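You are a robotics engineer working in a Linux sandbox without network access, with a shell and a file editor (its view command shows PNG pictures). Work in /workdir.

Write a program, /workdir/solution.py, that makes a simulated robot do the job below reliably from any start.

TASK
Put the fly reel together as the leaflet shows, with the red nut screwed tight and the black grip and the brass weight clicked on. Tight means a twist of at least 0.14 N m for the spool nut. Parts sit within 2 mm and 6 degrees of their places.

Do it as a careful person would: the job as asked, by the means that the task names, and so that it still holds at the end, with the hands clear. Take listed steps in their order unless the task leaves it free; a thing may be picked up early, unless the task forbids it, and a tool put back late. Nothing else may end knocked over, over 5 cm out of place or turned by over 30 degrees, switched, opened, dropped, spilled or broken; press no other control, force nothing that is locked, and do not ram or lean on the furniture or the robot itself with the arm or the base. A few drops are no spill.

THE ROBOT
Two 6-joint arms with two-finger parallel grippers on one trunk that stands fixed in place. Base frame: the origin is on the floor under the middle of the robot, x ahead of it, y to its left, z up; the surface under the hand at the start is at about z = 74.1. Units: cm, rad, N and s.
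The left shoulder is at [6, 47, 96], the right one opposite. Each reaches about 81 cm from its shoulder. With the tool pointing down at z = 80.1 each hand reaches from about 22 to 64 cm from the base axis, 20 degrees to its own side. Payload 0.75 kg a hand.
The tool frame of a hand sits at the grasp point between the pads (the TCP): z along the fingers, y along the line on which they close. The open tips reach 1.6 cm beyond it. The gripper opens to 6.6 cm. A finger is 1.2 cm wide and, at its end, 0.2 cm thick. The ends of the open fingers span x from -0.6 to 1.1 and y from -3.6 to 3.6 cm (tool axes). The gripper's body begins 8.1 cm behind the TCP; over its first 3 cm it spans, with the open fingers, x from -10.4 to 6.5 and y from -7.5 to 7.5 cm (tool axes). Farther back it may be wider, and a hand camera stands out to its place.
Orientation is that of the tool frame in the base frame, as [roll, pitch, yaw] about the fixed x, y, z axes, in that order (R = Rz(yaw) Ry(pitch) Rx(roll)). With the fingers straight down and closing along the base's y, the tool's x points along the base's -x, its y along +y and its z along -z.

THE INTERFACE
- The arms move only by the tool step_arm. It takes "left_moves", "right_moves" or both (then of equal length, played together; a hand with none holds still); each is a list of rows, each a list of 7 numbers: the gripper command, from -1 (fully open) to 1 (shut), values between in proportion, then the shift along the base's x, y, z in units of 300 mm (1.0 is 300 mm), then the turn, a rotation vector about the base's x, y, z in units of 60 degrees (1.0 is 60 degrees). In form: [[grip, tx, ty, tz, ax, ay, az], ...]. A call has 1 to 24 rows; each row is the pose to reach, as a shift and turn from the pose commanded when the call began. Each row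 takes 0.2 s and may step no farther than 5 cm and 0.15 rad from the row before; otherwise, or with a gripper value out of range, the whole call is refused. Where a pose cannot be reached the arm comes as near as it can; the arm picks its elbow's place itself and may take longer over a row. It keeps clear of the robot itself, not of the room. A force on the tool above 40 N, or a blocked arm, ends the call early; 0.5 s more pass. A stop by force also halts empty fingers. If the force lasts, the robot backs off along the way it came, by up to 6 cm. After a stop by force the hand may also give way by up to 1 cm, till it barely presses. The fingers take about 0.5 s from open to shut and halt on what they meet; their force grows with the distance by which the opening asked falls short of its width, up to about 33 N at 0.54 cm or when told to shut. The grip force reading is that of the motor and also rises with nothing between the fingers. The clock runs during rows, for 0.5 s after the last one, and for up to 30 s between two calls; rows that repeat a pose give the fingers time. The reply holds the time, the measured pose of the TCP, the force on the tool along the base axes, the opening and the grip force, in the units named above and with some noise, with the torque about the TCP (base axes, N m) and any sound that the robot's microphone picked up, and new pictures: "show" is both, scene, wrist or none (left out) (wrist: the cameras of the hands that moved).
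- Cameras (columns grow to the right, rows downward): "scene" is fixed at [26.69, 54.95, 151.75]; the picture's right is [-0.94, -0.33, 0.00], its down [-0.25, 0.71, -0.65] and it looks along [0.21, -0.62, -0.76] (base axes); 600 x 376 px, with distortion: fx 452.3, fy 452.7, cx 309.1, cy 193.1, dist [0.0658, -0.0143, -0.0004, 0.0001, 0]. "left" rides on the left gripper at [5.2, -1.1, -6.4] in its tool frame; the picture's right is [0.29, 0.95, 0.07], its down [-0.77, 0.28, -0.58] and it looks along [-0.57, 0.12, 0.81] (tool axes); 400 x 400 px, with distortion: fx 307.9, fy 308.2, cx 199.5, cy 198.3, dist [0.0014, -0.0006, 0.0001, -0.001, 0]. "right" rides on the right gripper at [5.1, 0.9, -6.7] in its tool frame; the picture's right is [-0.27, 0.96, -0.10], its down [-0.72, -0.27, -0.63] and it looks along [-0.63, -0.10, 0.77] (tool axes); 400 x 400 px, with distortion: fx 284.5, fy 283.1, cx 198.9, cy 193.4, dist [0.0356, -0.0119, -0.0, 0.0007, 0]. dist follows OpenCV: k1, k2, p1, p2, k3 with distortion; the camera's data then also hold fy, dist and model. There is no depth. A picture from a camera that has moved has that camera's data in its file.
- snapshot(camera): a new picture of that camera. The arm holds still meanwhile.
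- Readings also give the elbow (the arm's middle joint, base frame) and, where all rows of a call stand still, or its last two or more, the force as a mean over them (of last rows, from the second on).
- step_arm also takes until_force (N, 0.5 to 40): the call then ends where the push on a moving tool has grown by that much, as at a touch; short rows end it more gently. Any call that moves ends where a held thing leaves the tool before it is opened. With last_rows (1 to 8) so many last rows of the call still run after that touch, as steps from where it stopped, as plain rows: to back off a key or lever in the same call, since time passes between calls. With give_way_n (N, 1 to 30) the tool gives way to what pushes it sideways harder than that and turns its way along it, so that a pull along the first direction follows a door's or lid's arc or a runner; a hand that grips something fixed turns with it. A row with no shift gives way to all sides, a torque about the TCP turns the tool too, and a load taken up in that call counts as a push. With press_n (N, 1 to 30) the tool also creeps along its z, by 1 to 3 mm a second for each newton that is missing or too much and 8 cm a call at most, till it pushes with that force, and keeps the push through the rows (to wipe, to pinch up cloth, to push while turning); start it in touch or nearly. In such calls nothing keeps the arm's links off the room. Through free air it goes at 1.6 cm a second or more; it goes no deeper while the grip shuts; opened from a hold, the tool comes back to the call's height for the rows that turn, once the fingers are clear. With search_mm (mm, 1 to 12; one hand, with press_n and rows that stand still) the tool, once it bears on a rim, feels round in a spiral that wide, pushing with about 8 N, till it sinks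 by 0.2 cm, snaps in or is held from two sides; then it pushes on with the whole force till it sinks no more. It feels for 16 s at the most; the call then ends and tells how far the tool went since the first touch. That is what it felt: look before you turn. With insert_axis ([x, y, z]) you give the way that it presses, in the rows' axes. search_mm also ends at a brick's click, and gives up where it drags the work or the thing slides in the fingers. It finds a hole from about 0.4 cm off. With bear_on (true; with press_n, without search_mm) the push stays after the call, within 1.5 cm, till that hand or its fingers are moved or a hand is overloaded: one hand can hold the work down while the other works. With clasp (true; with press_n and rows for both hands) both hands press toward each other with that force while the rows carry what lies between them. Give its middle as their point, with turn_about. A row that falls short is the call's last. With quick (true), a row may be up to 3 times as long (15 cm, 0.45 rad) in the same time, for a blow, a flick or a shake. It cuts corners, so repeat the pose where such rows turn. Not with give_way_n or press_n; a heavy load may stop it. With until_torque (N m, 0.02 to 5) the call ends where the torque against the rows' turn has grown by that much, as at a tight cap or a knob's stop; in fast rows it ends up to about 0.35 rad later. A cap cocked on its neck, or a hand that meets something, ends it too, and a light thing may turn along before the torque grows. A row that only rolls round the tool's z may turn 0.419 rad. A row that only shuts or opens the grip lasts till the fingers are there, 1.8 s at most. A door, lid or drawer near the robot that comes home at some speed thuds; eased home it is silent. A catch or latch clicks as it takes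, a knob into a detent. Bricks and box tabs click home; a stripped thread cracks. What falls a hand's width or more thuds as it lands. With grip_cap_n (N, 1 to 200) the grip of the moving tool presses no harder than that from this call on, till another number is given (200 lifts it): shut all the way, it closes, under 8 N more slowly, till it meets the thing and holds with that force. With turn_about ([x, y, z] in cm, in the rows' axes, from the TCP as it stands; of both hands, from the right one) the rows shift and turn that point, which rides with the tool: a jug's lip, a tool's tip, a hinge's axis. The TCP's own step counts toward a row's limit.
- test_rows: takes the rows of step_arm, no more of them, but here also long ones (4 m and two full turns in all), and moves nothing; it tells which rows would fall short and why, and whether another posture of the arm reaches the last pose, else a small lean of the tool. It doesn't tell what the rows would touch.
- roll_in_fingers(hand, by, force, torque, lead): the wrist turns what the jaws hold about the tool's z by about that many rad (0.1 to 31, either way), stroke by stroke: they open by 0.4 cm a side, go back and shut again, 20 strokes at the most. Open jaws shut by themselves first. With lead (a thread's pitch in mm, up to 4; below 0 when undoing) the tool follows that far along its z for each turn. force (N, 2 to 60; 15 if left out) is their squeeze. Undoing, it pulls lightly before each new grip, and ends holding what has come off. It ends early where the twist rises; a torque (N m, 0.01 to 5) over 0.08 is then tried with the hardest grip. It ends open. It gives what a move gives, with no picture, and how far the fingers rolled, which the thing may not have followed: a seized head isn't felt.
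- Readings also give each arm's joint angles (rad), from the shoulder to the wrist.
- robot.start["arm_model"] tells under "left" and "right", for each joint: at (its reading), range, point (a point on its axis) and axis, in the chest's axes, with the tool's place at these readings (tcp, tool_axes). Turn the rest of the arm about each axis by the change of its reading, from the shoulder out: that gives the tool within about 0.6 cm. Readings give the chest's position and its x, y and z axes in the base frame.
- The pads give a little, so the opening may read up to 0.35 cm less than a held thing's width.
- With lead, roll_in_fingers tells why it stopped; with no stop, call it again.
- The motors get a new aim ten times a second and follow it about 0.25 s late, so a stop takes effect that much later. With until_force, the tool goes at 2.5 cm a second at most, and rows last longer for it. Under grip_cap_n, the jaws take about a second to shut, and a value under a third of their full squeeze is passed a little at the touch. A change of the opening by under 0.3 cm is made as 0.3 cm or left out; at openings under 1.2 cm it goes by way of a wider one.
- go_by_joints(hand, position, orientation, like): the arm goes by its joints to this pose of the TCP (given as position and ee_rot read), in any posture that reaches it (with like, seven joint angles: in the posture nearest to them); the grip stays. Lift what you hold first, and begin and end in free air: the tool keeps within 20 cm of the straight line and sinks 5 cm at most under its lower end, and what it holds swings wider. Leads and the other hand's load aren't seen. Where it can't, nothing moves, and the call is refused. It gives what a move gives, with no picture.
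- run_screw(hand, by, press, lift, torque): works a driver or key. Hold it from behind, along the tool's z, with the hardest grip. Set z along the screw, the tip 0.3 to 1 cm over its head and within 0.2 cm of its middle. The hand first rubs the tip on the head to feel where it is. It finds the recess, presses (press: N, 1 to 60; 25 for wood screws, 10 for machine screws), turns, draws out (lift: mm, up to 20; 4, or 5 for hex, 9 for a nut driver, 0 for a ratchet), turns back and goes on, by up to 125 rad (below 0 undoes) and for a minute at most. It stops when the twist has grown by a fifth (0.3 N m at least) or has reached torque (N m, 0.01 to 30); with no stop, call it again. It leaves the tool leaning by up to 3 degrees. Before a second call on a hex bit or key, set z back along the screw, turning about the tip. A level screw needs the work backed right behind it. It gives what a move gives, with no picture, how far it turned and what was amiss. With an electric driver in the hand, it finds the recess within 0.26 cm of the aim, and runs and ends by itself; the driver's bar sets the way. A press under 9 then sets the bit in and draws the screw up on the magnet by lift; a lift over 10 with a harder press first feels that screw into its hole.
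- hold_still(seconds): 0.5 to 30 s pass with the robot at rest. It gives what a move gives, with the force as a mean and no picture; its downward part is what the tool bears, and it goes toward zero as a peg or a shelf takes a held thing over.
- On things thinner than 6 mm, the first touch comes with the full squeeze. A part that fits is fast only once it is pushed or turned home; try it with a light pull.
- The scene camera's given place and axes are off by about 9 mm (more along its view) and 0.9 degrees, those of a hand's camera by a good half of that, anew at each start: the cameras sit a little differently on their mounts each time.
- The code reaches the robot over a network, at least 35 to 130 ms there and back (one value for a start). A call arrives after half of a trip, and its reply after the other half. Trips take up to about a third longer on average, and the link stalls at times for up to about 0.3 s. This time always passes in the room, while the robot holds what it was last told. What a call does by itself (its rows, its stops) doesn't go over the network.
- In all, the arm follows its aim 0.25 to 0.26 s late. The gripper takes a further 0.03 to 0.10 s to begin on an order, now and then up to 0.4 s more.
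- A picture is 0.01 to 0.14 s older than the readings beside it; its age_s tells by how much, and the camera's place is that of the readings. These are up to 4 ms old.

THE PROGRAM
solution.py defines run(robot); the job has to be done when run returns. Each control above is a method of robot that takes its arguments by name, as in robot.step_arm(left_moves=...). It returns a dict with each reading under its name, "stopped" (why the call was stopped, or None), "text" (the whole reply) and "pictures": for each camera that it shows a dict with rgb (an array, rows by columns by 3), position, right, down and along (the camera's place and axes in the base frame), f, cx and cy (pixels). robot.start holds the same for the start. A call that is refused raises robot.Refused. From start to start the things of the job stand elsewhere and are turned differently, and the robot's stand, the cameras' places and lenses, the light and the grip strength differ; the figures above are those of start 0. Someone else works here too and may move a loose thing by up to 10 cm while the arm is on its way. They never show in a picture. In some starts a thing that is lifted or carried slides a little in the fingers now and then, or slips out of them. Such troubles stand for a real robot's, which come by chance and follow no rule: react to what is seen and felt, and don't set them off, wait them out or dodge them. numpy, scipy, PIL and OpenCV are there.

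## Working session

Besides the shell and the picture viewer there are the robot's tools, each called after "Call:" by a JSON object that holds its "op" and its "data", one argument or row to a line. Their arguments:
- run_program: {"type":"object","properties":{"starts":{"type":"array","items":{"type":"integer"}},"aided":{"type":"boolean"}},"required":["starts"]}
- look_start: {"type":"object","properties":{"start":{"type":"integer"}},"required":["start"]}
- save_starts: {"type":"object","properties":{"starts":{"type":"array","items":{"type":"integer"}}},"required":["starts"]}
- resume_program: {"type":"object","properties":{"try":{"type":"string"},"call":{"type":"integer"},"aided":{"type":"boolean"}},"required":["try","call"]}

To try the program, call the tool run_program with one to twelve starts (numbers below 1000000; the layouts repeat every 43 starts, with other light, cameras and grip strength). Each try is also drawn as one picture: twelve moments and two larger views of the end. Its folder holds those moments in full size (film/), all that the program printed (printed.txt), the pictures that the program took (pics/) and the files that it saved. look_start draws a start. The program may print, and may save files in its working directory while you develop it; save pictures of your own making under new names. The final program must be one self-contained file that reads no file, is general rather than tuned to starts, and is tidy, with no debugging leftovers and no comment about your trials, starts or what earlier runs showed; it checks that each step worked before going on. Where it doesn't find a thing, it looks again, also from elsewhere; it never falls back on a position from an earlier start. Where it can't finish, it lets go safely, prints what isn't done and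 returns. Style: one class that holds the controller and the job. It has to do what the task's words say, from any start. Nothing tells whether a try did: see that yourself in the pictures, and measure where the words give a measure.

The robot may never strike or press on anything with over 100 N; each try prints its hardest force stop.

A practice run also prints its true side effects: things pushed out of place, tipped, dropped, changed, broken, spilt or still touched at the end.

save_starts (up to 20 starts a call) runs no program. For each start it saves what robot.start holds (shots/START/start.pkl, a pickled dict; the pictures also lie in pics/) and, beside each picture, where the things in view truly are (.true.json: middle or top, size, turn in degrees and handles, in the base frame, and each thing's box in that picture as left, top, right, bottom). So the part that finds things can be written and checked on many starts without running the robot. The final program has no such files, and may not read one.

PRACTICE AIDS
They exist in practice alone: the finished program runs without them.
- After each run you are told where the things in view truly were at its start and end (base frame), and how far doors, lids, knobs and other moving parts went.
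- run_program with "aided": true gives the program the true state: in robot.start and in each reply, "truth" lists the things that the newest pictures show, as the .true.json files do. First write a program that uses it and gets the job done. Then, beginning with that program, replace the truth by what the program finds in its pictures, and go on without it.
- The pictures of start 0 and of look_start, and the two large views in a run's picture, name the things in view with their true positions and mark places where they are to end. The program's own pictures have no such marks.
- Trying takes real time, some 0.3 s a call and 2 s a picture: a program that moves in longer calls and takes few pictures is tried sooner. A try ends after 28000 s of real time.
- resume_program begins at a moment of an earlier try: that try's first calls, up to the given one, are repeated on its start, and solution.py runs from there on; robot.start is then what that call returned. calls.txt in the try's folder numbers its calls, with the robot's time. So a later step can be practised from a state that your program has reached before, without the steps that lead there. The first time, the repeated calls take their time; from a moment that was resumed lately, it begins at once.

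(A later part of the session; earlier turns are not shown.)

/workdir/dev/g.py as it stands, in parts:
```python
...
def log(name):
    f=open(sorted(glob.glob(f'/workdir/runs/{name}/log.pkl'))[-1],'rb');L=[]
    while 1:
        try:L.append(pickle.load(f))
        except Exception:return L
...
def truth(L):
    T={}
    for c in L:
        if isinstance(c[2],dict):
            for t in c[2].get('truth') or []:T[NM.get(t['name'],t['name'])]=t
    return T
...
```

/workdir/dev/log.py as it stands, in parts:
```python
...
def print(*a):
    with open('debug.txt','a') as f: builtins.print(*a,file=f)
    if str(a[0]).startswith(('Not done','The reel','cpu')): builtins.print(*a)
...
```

```bash
cd /workdir; grep -v "^[0-9]* lower" runs/020_start5/debug.txt | cut -c1-190 | sed -n 25,140p
```

```text
(no output)
```

View /workdir/start0/pics/000_scene.png

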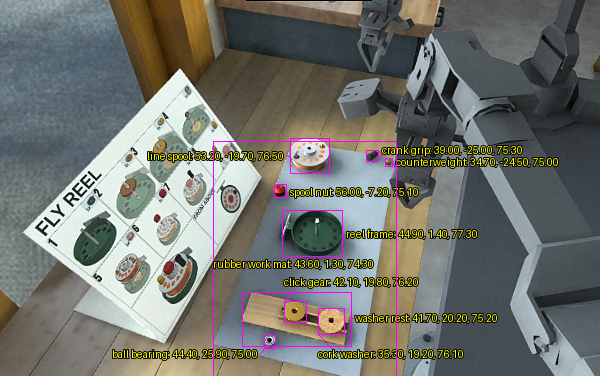

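```bash
cd /workdir && ls runs/020_start5 runs/020_start0; grep -v "^[0-9]* lower" runs/020_start5/printed.txt | cut -c1-200 | sed -n 22,150p
```

```text
runs/020_start0:
calls.txt
checks.pkl
film
film.png
log.pkl
pics
printed.txt
solution.py
state_103.pkl
state_67.pkl

runs/020_start5:
calls.txt
checks.pkl
film
film.png
log.pkl
pics
printed.txt
solution.py
state_103.pkl
state_136.pkl
state_230.pkl
state_262.pkl
state_65.pkl
44 frame left 0 0.78 0.96 1.16 [-0.02  0.01 -0.03]
44 leaflet 652 769
44 mat 0.44
44 rest 0.58
44 spool [[0.78, 0.78, 41.59, -24.82, 76.73, 1.0]]
44 | TRUE spool [ 0.19 -0.22  0.03] tilt 0/0 dyaw 0
44 gear [[0.67, 0.79, 34.51, 8.63, 76.36, 1.0], [0.58, 0.8, 34.51, 8.62, 76.37, 1.0]]
44 | TRUE gear [ 0.41 -0.07 -0.04] tilt 0/0
44 washer [[0.59, 0.8, 28.0, 7.81, 76.35, 1.0], [0.51, 0.79, 28.0, 7.81, 76.35, 1.0], [0.41, 0.79, 28.0, 7.81, 76.34, 1.0]]
44 | TRUE washer [ 0.4  -0.09  0.05] tilt 0/0
44 nut [[0.8, 0.64, 26.93, -8.1, 76.33, 1.0], [0.8, 0.64, 26.96, -8.2, 75.83, 1.0]]
44 | TRUE nut [0.33 0.   1.03] tilt 0/0
44 bearing [[0.64, 0.65, 30.63, 14.1, 75.13, 1.0], [0.45, 0.02, 29.0, -33.99, 76.27, 1.0], [0.46, -0.04, 29.08, -34.13, 75.07, 1.0]]
44 | TRUE bearing [ 0.43 -0.1  -0.07] tilt 0/0
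44 weight [[0.79, 0.73, 28.93, -33.95, 76.32, 1.0], [0.7, 0.67, 29.1, -34.05, 75.26, 1.0]]
44 | TRUE weight [-0.07  0.05  1.12] tilt 0/0
44 grip [[0.65, 0.56, 40.99, -33.83, 75.3, 0.07], [0.55, 0.55, 40.99, -33.83, 75.31, 0.07], [0.58, 0.24, 71.74, -17.58, 76.0, 1.0]]
44 | TRUE grip [ 0.09 -0.13 -0.1 ] tilt 86/86
44 survey 25.79 21 | TRUE frame [ 0.27 -0.18  0.03] tilt 0/0 dyaw -0
44 station 4.68 1.16
44 move frame 1.17 right [35.86 -8.45 79.84] [ 0. -0. -1.] [37.08 -4.37 80.03] [ 0. -0. -1.]
47 track frame 0.82 [0.55] [0.02 0.08 0.04] | TRUE frame [ 0.28 -0.11  0.08] tilt 0/0 dyaw -0
48 track frame 0.80 [0.55 0.45] [-0.01 -0.04  0.  ] | TRUE frame [ 0.28 -0.15  0.08] tilt 0/0 dyaw -0
49 track frame 0.81 [0.45 0.38] [ 0.02 -0.03 -0.  ] | TRUE frame [ 0.29 -0.18  0.07] tilt 0/0 dyaw -0
50 pick [ 0.07 -0.1  -0.04]
51 grasp frame 0.68 32.60
53 inspect frame 0.79 0.79 [-0.01 -0.01 -0.01] [ 0.29  0.23 -0.  ] | TRUE frame [ 0.33 -0.17  0.07] tilt 0/0 dyaw -0
65 track frame 0.85 [0.99 1.  ] [-0.02  0.01 -0.03] | TRUE frame [ 0.29 -0.11  0.02] tilt 0/0 dyaw -0
65 ===== washer t 202.90 cpu 54.37
67 locate washer 0.75 | TRUE washer [ 0.4  -0.02 -0.08] tilt 1/0
67 plan washer 6.72 left [27.59  7.88 77.54] [ 0.1  0.  -1. ] [36.57 -3.72 76.53] [ 0.1  -0.05 -0.99]
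70 track washer 0.83 [1.] [-0.1  -0.12 -0.04] | TRUE washer [ 0.29 -0.15 -0.12] tilt 1/0
71 track washer 0.83 [1. 1.] [ 0. -0.  0.] | TRUE washer [ 0.3  -0.15 -0.12] tilt 1/0
72 track washer 0.76 [1. 1.] [0.01 0.01 0.01] | TRUE washer [ 0.3  -0.14 -0.12] tilt 1/0
74 pick [-0.04  0.05 -0.13]
75 grasp washer 4.37 32.70
77 inspect washer 0.86 0.87 [ 0.08 -0.01 -0.04] [ 3.85 -0.1   0.56] | TRUE washer [ 0.38 -0.19 -0.34] tilt 4/1
77 track frame 0.81 [0.62] [-0.04 -0.02  0.01] | TRUE frame [ 0.25 -0.13  0.03] tilt 0/0 dyaw 0
78 inspect washer 0.86 0.87 [-0.  0. -0.] [ 0.41 -0.05  0.08] | TRUE washer [ 0.34 -0.2  -0.3 ] tilt 1/5
78 track frame 0.84 [0.59] [-0.02 -0.01  0.01] | TRUE frame [ 0.23 -0.14  0.03] tilt 0/0 dyaw 0
103 track frame 0.76 [0.96 0.98] [-0.    0.04  0.01] | TRUE frame [ 0.23 -0.1   0.05] tilt 0/0 dyaw -0
103 gauge washer 0.89 [ 0.01  0.03 -0.21] [0.11 0.72] 0.00 | TRUE washer [ 0.22 -0.14 -0.16] tilt 1/0
103 ===== gear t 265.40 cpu 57.05
105 locate gear 0.43 | TRUE gear [ 0.2  -0.08 -0.13] tilt 0/0
105 plan gear 5.75 left [34.29  8.63 77.63] [ 0.19 -0.11 -0.98] [36.88 -3.92 77.05] [ 0.11 -0.19 -0.98]
106 track gear 0.65 [1.] [-0.24  0.09  0.3 ] | TRUE gear [-0.05  0.02  0.17] tilt 0/0
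107 track gear 0.64 [1. 1.] [ 0.18 -0.09 -0.28] | TRUE gear [ 0.13 -0.08 -0.11] tilt 0/0
108 track gear 0.60 [1. 1.] [ 0.02 -0.01 -0.04] | TRUE gear [ 0.15 -0.09 -0.14] tilt 0/0
109 pick [-0.03 -0.07  0.07]
110 grasp gear 3.57 33.00
112 inspect gear 0.56 0.59 [ 0.01 -0.   -0.02] [ 1.08 -0.16 -0.22] | TRUE gear [ 0.22 -0.05 -0.16] tilt 1/1
112 track frame 0.77 [0.72] [ 0.01  0.02 -0.02] | TRUE frame [ 0.24 -0.07  0.03] tilt 0/0 dyaw 0
113 inspect gear 0.58 0.58 [-0.   -0.   -0.01] [ 0.04 -0.07 -0.01] | TRUE gear [ 0.21 -0.1  -0.08] tilt 1/0
113 track frame 0.78 [0.68] [-0.    0.01 -0.01] | TRUE frame [ 0.23 -0.06  0.02] tilt 0/0 dyaw 0
136 track frame 0.79 [0.91 0.95] [ 0.04 -0.05  0.04] | TRUE frame [ 0.27 -0.11  0.06] tilt 0/0 dyaw 0
136 gauge gear 0.49 [-0.07 -0.   -0.1 ] [-0.51  1.53] 0.00 | TRUE gear [ 0.22 -0.16 -0.09] tilt 2/0
136 ===== bearing t 317.70 cpu 59.47
139 locate bearing 0.70 | TRUE bearing [ 0.41 -0.09 -0.03] tilt 0/0
139 plan bearing inf left [30.33 14.11 76.52] [ 0.  0. -1.] [37.2  -3.93 77.91] [ 0.  0. -1.]
139 move bearing 1.65 left [30.76 13.86 76.52] [-0.  0. -1.] [28.91  0.35 76.79] [ 0. -0. -1.]
141 track bearing 0.82 [1.] [-0.3   0.06  0.32] | TRUE bearing [ 0.12 -0.03  0.29] tilt 0/0
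142 track bearing 0.78 [1. 1.] [ 0.07 -0.09 -0.29] | TRUE bearing [ 0.18 -0.12 -0.01] tilt 0/0
143 track bearing 0.85 [1. 1.] [-0.08  0.07  0.17] | TRUE bearing [ 0.11 -0.05  0.16] tilt 0/0
145 pick [-0.04  0.11 -0.09]
146 grasp bearing 1.67 32.90
148 inspect bearing 0.87 0.88 [-0.01 -0.02  0.04] [ 0.58 -0.07  0.01] | TRUE bearing [ 0.17 -0.02  0.08] tilt 1/0
160 locate bearing 0.70 | TRUE bearing [ 0.2  -0.16 -0.07] tilt 0/0
160 plan bearing 1.89 right [28.97  0.07 76.48] [ 0. -0. -1.] [37.   -4.2  77.91] [ 0. -0. -1.]
162 track bearing 0.84 [1.] [0.07 0.15 0.33] | TRUE bearing [ 0.27 -0.01  0.26] tilt 0/0
163 track bearing 0.80 [1. 1.] [ 0.01 -0.04 -0.22] | TRUE bearing [ 0.28 -0.05  0.04] tilt 0/0
164 track bearing 0.84 [1. 1.] [-0.    0.04  0.08] | TRUE bearing [ 0.28 -0.    0.11] tilt 0/0
165 pick [ 0.01 -0.08 -0.01]
166 grasp bearing 1.63 32.70
168 inspect bearing 0.64 0.66 [ 0.02  0.01 -0.07] [0.01 0.14 0.  ] | TRUE bearing [ 0.33 -0.1  -0.04] tilt 0/0
168 track frame 0.81 [0.43] [ 0.03 -0.01  0.02] | TRUE frame [ 0.3  -0.12  0.08] tilt 0/0 dyaw 0
169 inspect bearing 0.74 0.73 [ 0.01  0.   -0.03] [0.05 0.13 0.  ] | TRUE bearing [ 0.31 -0.15 -0.01] tilt 0/0
169 track frame 0.80 [0.4] [-0.02 -0.01  0.  ] | TRUE frame [ 0.28 -0.13  0.08] tilt 0/0 dyaw 0
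175 press 7.00 [-0.06 -0.04  3.55] [-0.6 -1.7 10.2]
176 press 11.00 [-0.05 -0.03  3.54] [ 3.2  2.3 16.3]
177 press 15.00 [-0.05 -0.03  3.46] [-0.1 -1.2 16.8]
178 press 19.00 [-0.04 -0.04  3.1 ] [ 2.5  1.8 16.6]
179 press 19.00 [-0.08 -0.04  2.96] [-0.4 -2.2 16.7]
184 track frame 0.83 [0.93 0.99] [-0.06 -0.03 -0.03] | TRUE frame [ 0.32 -0.16  0.05] tilt 0/0 dyaw -1
184 gauge bearing 0.77 [0.02 0.   2.87] [-1.21 -1.28] 0.00 | TRUE bearing [ 0.27 -0.13 -0.07] tilt 2/3
186 track frame 0.82 [0.49] [0.   0.   0.02] | TRUE frame [ 0.32 -0.15  0.08] tilt 0/0 dyaw -1
192 press 7.00 [ 0.03 -0.01  2.8 ] [-4.7 -8.   7.6]
193 press 11.00 [0.04 0.03 2.71] [ 4.4  4.3 15.3]
194 press 15.00 [0.02 0.01 2.49] [ 5.6  8.  15.8]
195 press 15.00 [-0.01 -0.01  2.4 ] [-0.3 -3.1 14.7]
196 press 19.00 [-0.    0.    2.17] [ 6.6  6.4 17.2]
197 press 19.00 [-0.01 -0.02  1.64] [ 4.4  6.7 16. ]
198 press 19.00 [-0.   -0.04  1.05] [ 4.4  4.3 15.6]
199 press 19.00 [-0.03 -0.03  0.37] [ 6.2  7.9 14.9]
200 press 19.00 [-0.03 -0.04 -0.27] [ 7.5  8.7 16.1]
201 press 19.00 [-0.02 -0.04 -0.31] [ 6.9  9.4 25.5]
202 press 23.00 [-0.02 -0.04 -0.32] [ 5.8  7.7 29. ]
203 press 27.00 [-0.04 -0.04 -0.33] [ 0.1 -1.7 32.2]
   # 204 ['stopped in row 2 (right hand): the force on the tool passed its limit at 40 N (the readings are from after the stop); the commanded pose is now the measured one']
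Setback: the right arm stopped (stopped in row 2 (right hand): the force on the tool passed its limit at 40 N (the readings are from after the stop); the commanded pose is now the measured one).
211 track frame 0.86 [0.98 0.96] [-0.07 -0.05 -0.04] | TRUE frame [ 0.26 -0.1   0.03] tilt 0/0 dyaw -1
213 track frame 0.85 [0.99 0.96] [-0.    0.02  0.  ] | TRUE frame [ 0.26 -0.08  0.03] tilt 0/0 dyaw -1
213 gauge bearing 0.50 [ 0.05 -0.1  -0.48] [-0.19 -1.16] 0.00 | TRUE bearing [ 0.2  -0.17 -0.45] tilt 1/0
215 track frame 0.78 [0.4] [ 0.06 -0.    0.06] | TRUE frame [ 0.31 -0.08  0.09] tilt 0/0 dyaw -1
219 press 7.00 [ 0.02 -0.06 -0.31] [ -7.5 -11.5  11.9]
220 press 11.00 [ 0.02 -0.05 -0.31] [-1.6 -4.4 15.5]
221 press 15.00 [ 0.02 -0.05 -0.32] [-3.6 -8.4 20.8]
222 press 19.00 [ 0.01 -0.05 -0.32] [ 5.3  2.1 21.6]
223 press 23.00 [ 0.   -0.05 -0.32] [ 7.2  8.3 25.3]
224 press 27.00 [ 0.   -0.05 -0.32] [ 7.3  7.7 28.1]
225 press 31.00 [ 0.01 -0.06 -0.34] [11.7 12.9 33.3]
230 track frame 0.83 [0.99 0.96] [-0.08 -0.05 -0.04] | TRUE frame [ 0.33 -0.13  0.05] tilt 0/0 dyaw -1
230 gauge bearing 0.65 [ 0.03  0.   -0.19] [-0.27  0.46] 0.00 | TRUE bearing [ 0.28 -0.19 -0.13] tilt 1/0
230 ===== spool t 473.70 cpu 67.78
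232 locate spool 0.84 | TRUE spool [ 0.12 -0.2  -0.14] tilt 0/0 dyaw 0
232 plan spool 0.11 right [ 41.77 -24.66  78.66] [-0. -0. -1.] [36.77 -4.34 80.2 ] [ 0. -0. -1.]
233 track frame 0.78 [0.68] [-0.03  0.06  0.03] | TRUE frame [ 0.3  -0.08  0.09] tilt 0/0 dyaw -1
234 track spool 0.84 [0.78] [ 0.04 -0.    0.06] | TRUE spool [ 0.16 -0.2  -0.07] tilt 0/0 dyaw 0
235 track spool 0.84 [0.78 0.74] [ 0.    0.03 -0.03] | TRUE spool [ 0.16 -0.17 -0.1 ] tilt 0/0 dyaw 0
236 track spool 0.82 [0.74 0.66] [-0.01  0.01  0.  ] | TRUE spool [ 0.15 -0.15 -0.1 ] tilt 0/0 dyaw 0
236 pick [-0.04 -0.03 -0.04]
237 grasp spool 3.00 32.80
239 inspect spool 0.84 0.84 [-0.01  0.02  0.01] [ 0.01 -0.3   0.  ] | TRUE spool [ 0.36 -0.18 -0.03] tilt 0/1 dyaw -0
240 inspect spool 0.83 0.83 [ 0.  0. -0.] [ 0.   -0.04  0.  ] | TRUE spool [ 0.32 -0.16 -0.09] tilt 0/0 dyaw -0
262 track frame 0.80 [0.44 0.45] [ 0.04  0.03 -0.14] | TRUE frame [ 0.35 -0.15 -0.05] tilt 0/0 dyaw 0
262 gauge spool 0.84 [-0.01 -0.07 -0.01] [ 0.15 -0.08] 0.00 | TRUE spool [ 0.33 -0.17 -0.11] tilt 0/0 dyaw -0
262 ===== nut t 527.30 cpu 71.30
264 locate nut 0.65 | TRUE nut [ 0.26 -0.08 -0.22] tilt 180/0
264 plan nut inf left [27.14 -8.18 73.93] [-0. -0.  1.] [37.02 -3.97 81.43] [ 0.  0. -1.]
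264 move nut 8.89 right [27.42 -9.15 75.94] [-0.36  0.62 -0.7 ] [ 28.58 -10.79  77.22] [ 0.49 -0.49 -0.72]
```

```bash
cd /workdir/dev && cat dims.py show2.py mont.py; python - <<'E'
from g import *
L=log('020_start5');T=truth(L[:40])
for k,v in T.items():print(k,v)
T=truth(L[:263])
for k,v in T.items():print(k,v['centre'],v['size'])
E
```

```text
from g import *
from scipy.spatial import cKDTree
def dims(make,p0,groups,names,prior=.15,rounds=(4,3,2,2)):
    p=np.array(p0,float);G=[g[0] for g in groups]
    for reach in rounds:
        sh=make(p);H=np.eye(len(p))/prior**2;b=H@(p-p0);rms=[]
        for gi,(_,V) in enumerate(groups):
            G[gi]=refine(sh,G[gi],V,(.5,.5,.5,.02,.02,.1),reaches=(reach,2));E=[]
            for v in V:
                _,px,nm,_=trace(v,sh,G[gi])
                if len(px)>5:e,d=nearest_edges(v,px,nm,reach);E.append((dict(v,around=(),clear=v['clear']|True),e,d))
            def res(x):
                s=make(x[6:]);o=[]
                for v,e,d in E:
                    _,px,nm,_=trace(v,s,G[gi]@nudge(x[:6]),.8);k=cKDTree(px).query(e)[1];o.append(((px[k]-e)*nm[k]).sum(1)*d)
                return np.hstack(o)
            x=np.r_[np.zeros(6),p];r=res(x);J=np.array([res(x+1e-3*d)-r for d in np.eye(len(x))])/1e-3;ok=np.abs(J).max(0)<400
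            w=ok*.3/(1+(r/.6)**2);A=(J*w)@J.T;c=(J*w)@r;A[:6,:6]+=np.diag([1,1,1,2500,2500,100]);Ai=inv(A[:6,:6])
            H+=A[6:,6:]-A[6:,:6]@Ai@A[:6,6:];b+=c[6:]-A[6:,:6]@Ai@c[:6];rms.append(np.median(abs(r)))
        p-=np.linalg.solve(H,b)
    print('  '.join('%s %.3f>%.3f(%.3f)'%t for t in zip(names.split(),p0,p,np.diag(inv(H))**.5)),'res %.2f'%np.mean(rms),len(groups))
    return p,G
def groups(runs,name,most=14):
    out=[]
    for r in runs:
        j,L=restored(r);C=checks(r);j.places={};mine=[]
        for a,c in zip(C,C[1:]+C[-1:]):
            if a['name']!=name or not a['what']:continue
            k={'locate':2,'gauge':0}.get(a['what'][0],0)
            if a['what'][0]=='track' and c['what']==['inspect'] and c['name']==name and 'pick' in L[a['n']][3]:k=3
            if name=='frame' and a['what'][0]=='survey':mine+=[(a['place'],[j.view(s)]) for s in shots_before(j,L,a['n'],8)]
            if k:mine.append((a['place'],[j.view(s) for s in shots_before(j,L,a['n'],k)]))
        out+=[g for g in mine if slide(SHAPES[name],*g)[0]>.5][:most]
    return out
MAKE={'frame':(lambda p:dict(SHAPES['frame'],rings=discs(p[0],p[1],p[2],range(12))+[(0,0,5.3,p[3]),(0,0,p[4],p[3]),(0,0,5.3,0)],flanks=[(0,0,(p[5],1),(p[5],4.85))],
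    lines=rectangle((-p[6],p[6]),(p[7],p[8]),p[9])+rectangle((-p[10],p[10]),(5.3,6.5),p[11])[1::2]),[3.7,.585,.2,1.8,5.07,.39,3,6.5,6.8,1.55,.85,1.35],'circle disc z rim inner spindle fx y0 y1 fz nx nz'),
 'spool':(lambda p:dict(SHAPES['spool'],rings=discs(p[0],p[1],p[2],(1,2,3,4,5,7,8,9,10,11))+[(0,0,4.7,p[3]),(0,0,4.7,0),(0,0,p[4],p[5]),(0,0,p[6],p[5]),(p[7],0,p[8],p[9]),(-p[7],0,p[10],p[9])]),[3.1,.53,2.3,2.3,1.6,3.45,.48,3.6,.72,2.3,.73],'circle disc z rim hub hubz bore pin pad padz pad2'),
 'washer':(lambda p:lathed((p[0],0),(p[0],p[1]),bore=p[2]),[2.3,.4,.42],'r h bore'),
 'bearing':(lambda p:lathed((p[0],0),(p[5],p[1]),bore=p[2],marks=p[3:5]),[.88,1.2,.5,.59,.71,.88],'r h bore m1 m2 top'),
 'nut':(lambda p:lathed((p[0],0),(p[0],p[1]),(p[2],p[3]),bore=.3,through=False),[1.3,1.22,1.09,1.39],'r h1 top h'),
 'weight':(lambda p:lathed((p[0],0),(p[1],p[2]),bore=.26,through=False),[.68,.66,1.2],'r top h'),
 'grip':(lambda p:lathed((p[0],0),(p[0],p[1]),(p[2],p[3]),(p[4],p[5]),bore=.3,through=False),[.74,1.86,.9,2.3,.83,2.68],'r h1 r2 h2 top h')}
if __name__=='__main__':
  for k in sys.argv[2:]:
    g=groups(sys.argv[1].split(','),k)
    if k=='nut':g=[(shift(*underside(SHAPES[k],P)),V) for P,V in g if not lying(P)]
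    print(k,end=' ');dims(MAKE[k][0],MAKE[k][1],g,MAKE[k][2])
from g import *
# usage: show2.py run calls...   (wrist pictures of those calls)
L=log(sys.argv[1]);ims=[]
for a in sys.argv[2:]:
    lo,hi=(list(map(int,a.split('-')))*2)[:2]
    for i,o in pics(L):
        if lo<=i<=hi:ims.append(lab(pic(o)['rgb'],i))
save('s.png',mont(ims,min(4,len(ims))))
import pickle,sys,numpy as np,cv2
def load(s): return pickle.load(open(f'/workdir/shots/{s}/start.pkl','rb'))
def mont(ims,cols):
    h=max(i.shape[0] for i in ims);w=max(i.shape[1] for i in ims)
    rows=(len(ims)+cols-1)//cols
    o=np.zeros((rows*h,cols*w,3),np.uint8)
    for k,i in enumerate(ims):
        o[k//cols*h:k//cols*h+i.shape[0],k%cols*w:k%cols*w+i.shape[1]]=i
    return o
def save(n,im): cv2.imwrite('/workdir/v/'+n,im[...,::-1])
if __name__=='__main__':
    save('sc_a.png',mont([load(s)['pictures']['scene']['rgb'] for s in range(0,12)],3))
    save('l_a.png',mont([load(s)['pictures'][c]['rgb'] for s in range(0,10) for c in ('right','left')],4))
def up(a,k=2): return cv2.resize(a[::-1,::-1].copy(),None,fx=k,fy=k,interpolation=cv2.INTER_CUBIC)
def pic(o): return list(o['pictures'].values())[0]
def lab(im,t):
    im=np.ascontiguousarray(im).copy();cv2.putText(im,str(t),(3,14),0,.45,(255,255,0),1,cv2.LINE_AA);return im
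frame {'name': 'reel frame', 'centre': [36.2, -8.0, 77.5], 'size': [10.6, 12.1, 5.8], 'yaw': -88.0, 'tilt': 0, 'foot_top_z': [74.6, 80.4]}
washer {'name': 'cork washer', 'centre': [27.6, 7.9, 76.3], 'size': [4.6, 4.4, 0.4], 'yaw': -78.0, 'tilt': 0, 'foot_top_z': [76.1, 76.5]}
gear {'name': 'click gear', 'centre': [34.1, 8.7, 76.4], 'size': [3.7, 3.5, 0.5], 'yaw': -85.0, 'tilt': 0, 'foot_top_z': [76.1, 76.6]}
bearing {'name': 'ball bearing', 'centre': [30.2, 14.2, 75.2], 'size': [1.8, 1.7, 1.2], 'yaw': -7.0, 'tilt': 0, 'foot_top_z': [74.6, 75.8]}
spool {'name': 'line spool', 'centre': [41.4, -24.6, 76.7], 'size': [9.4, 9.4, 4.2], 'yaw': 32.0, 'tilt': 0, 'foot_top_z': [74.6, 78.8]}
nut {'name': 'spool nut', 'centre': [26.6, -8.1, 75.3], 'size': [2.7, 2.7, 1.4], 'yaw': -52.0, 'tilt': 0, 'foot_top_z': [74.6, 76.0]}
grip {'name': 'crank grip', 'centre': [40.9, -33.7, 75.4], 'size': [1.8, 1.8, 2.7], 'yaw': 83.0, 'tilt': 86, 'foot_top_z': [74.5, 76.4]}
weight {'name': 'counterweight', 'centre': [29.0, -34.0, 75.2], 'size': [1.4, 1.4, 1.2], 'yaw': -147.0, 'tilt': 0, 'foot_top_z': [74.6, 75.8]}
rest {'name': 'washer rest', 'centre': [34.1, 8.7, 75.4], 'size': [6.0, 19.0, 1.5], 'yaw': 95.0, 'tilt': 0, 'foot_top_z': [74.6, 76.1]}
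mat {'name': 'rubber work mat', 'centre': [35.0, -8.1, 74.5], 'size': [54.0, 26.0, 0.3], 'yaw': -88.0, 'tilt': 0, 'foot_top_z': [74.3, 74.6]}
leaflet {'name': 'fly reel leaflet', 'centre': [60.5, -7.9, 87.6], 'size': [42.0, 19.3, 26.5], 'yaw': -91.0, 'tilt': 0, 'foot_top_z': [74.3, 100.8]}
frame [37.2, -3.8, 77.5] [10.6, 12.1, 5.8]
washer [36.5, -3.8, 75.2] [4.6, 4.4, 0.4]
gear [36.5, -3.8, 75.6] [3.7, 3.5, 0.5]
bearing [36.5, -3.8, 76.5] [1.8, 1.7, 1.2]
spool [36.4, -3.8, 78.1] [9.4, 9.4, 4.2]
nut [26.6, -8.1, 75.3] [2.7, 2.7, 1.4]
grip [41.2, -33.7, 75.4] [1.8, 1.8, 2.7]
weight [29.0, -34.0, 75.2] [1.4, 1.4, 1.2]
rest [34.0, 8.9, 75.4] [6.0, 19.0, 1.5]
mat [35.0, -8.1, 74.5] [54.0, 26.0, 0.3]
leaflet [60.5, -7.9, 87.6] [42.0, 19.3, 26.5]
```

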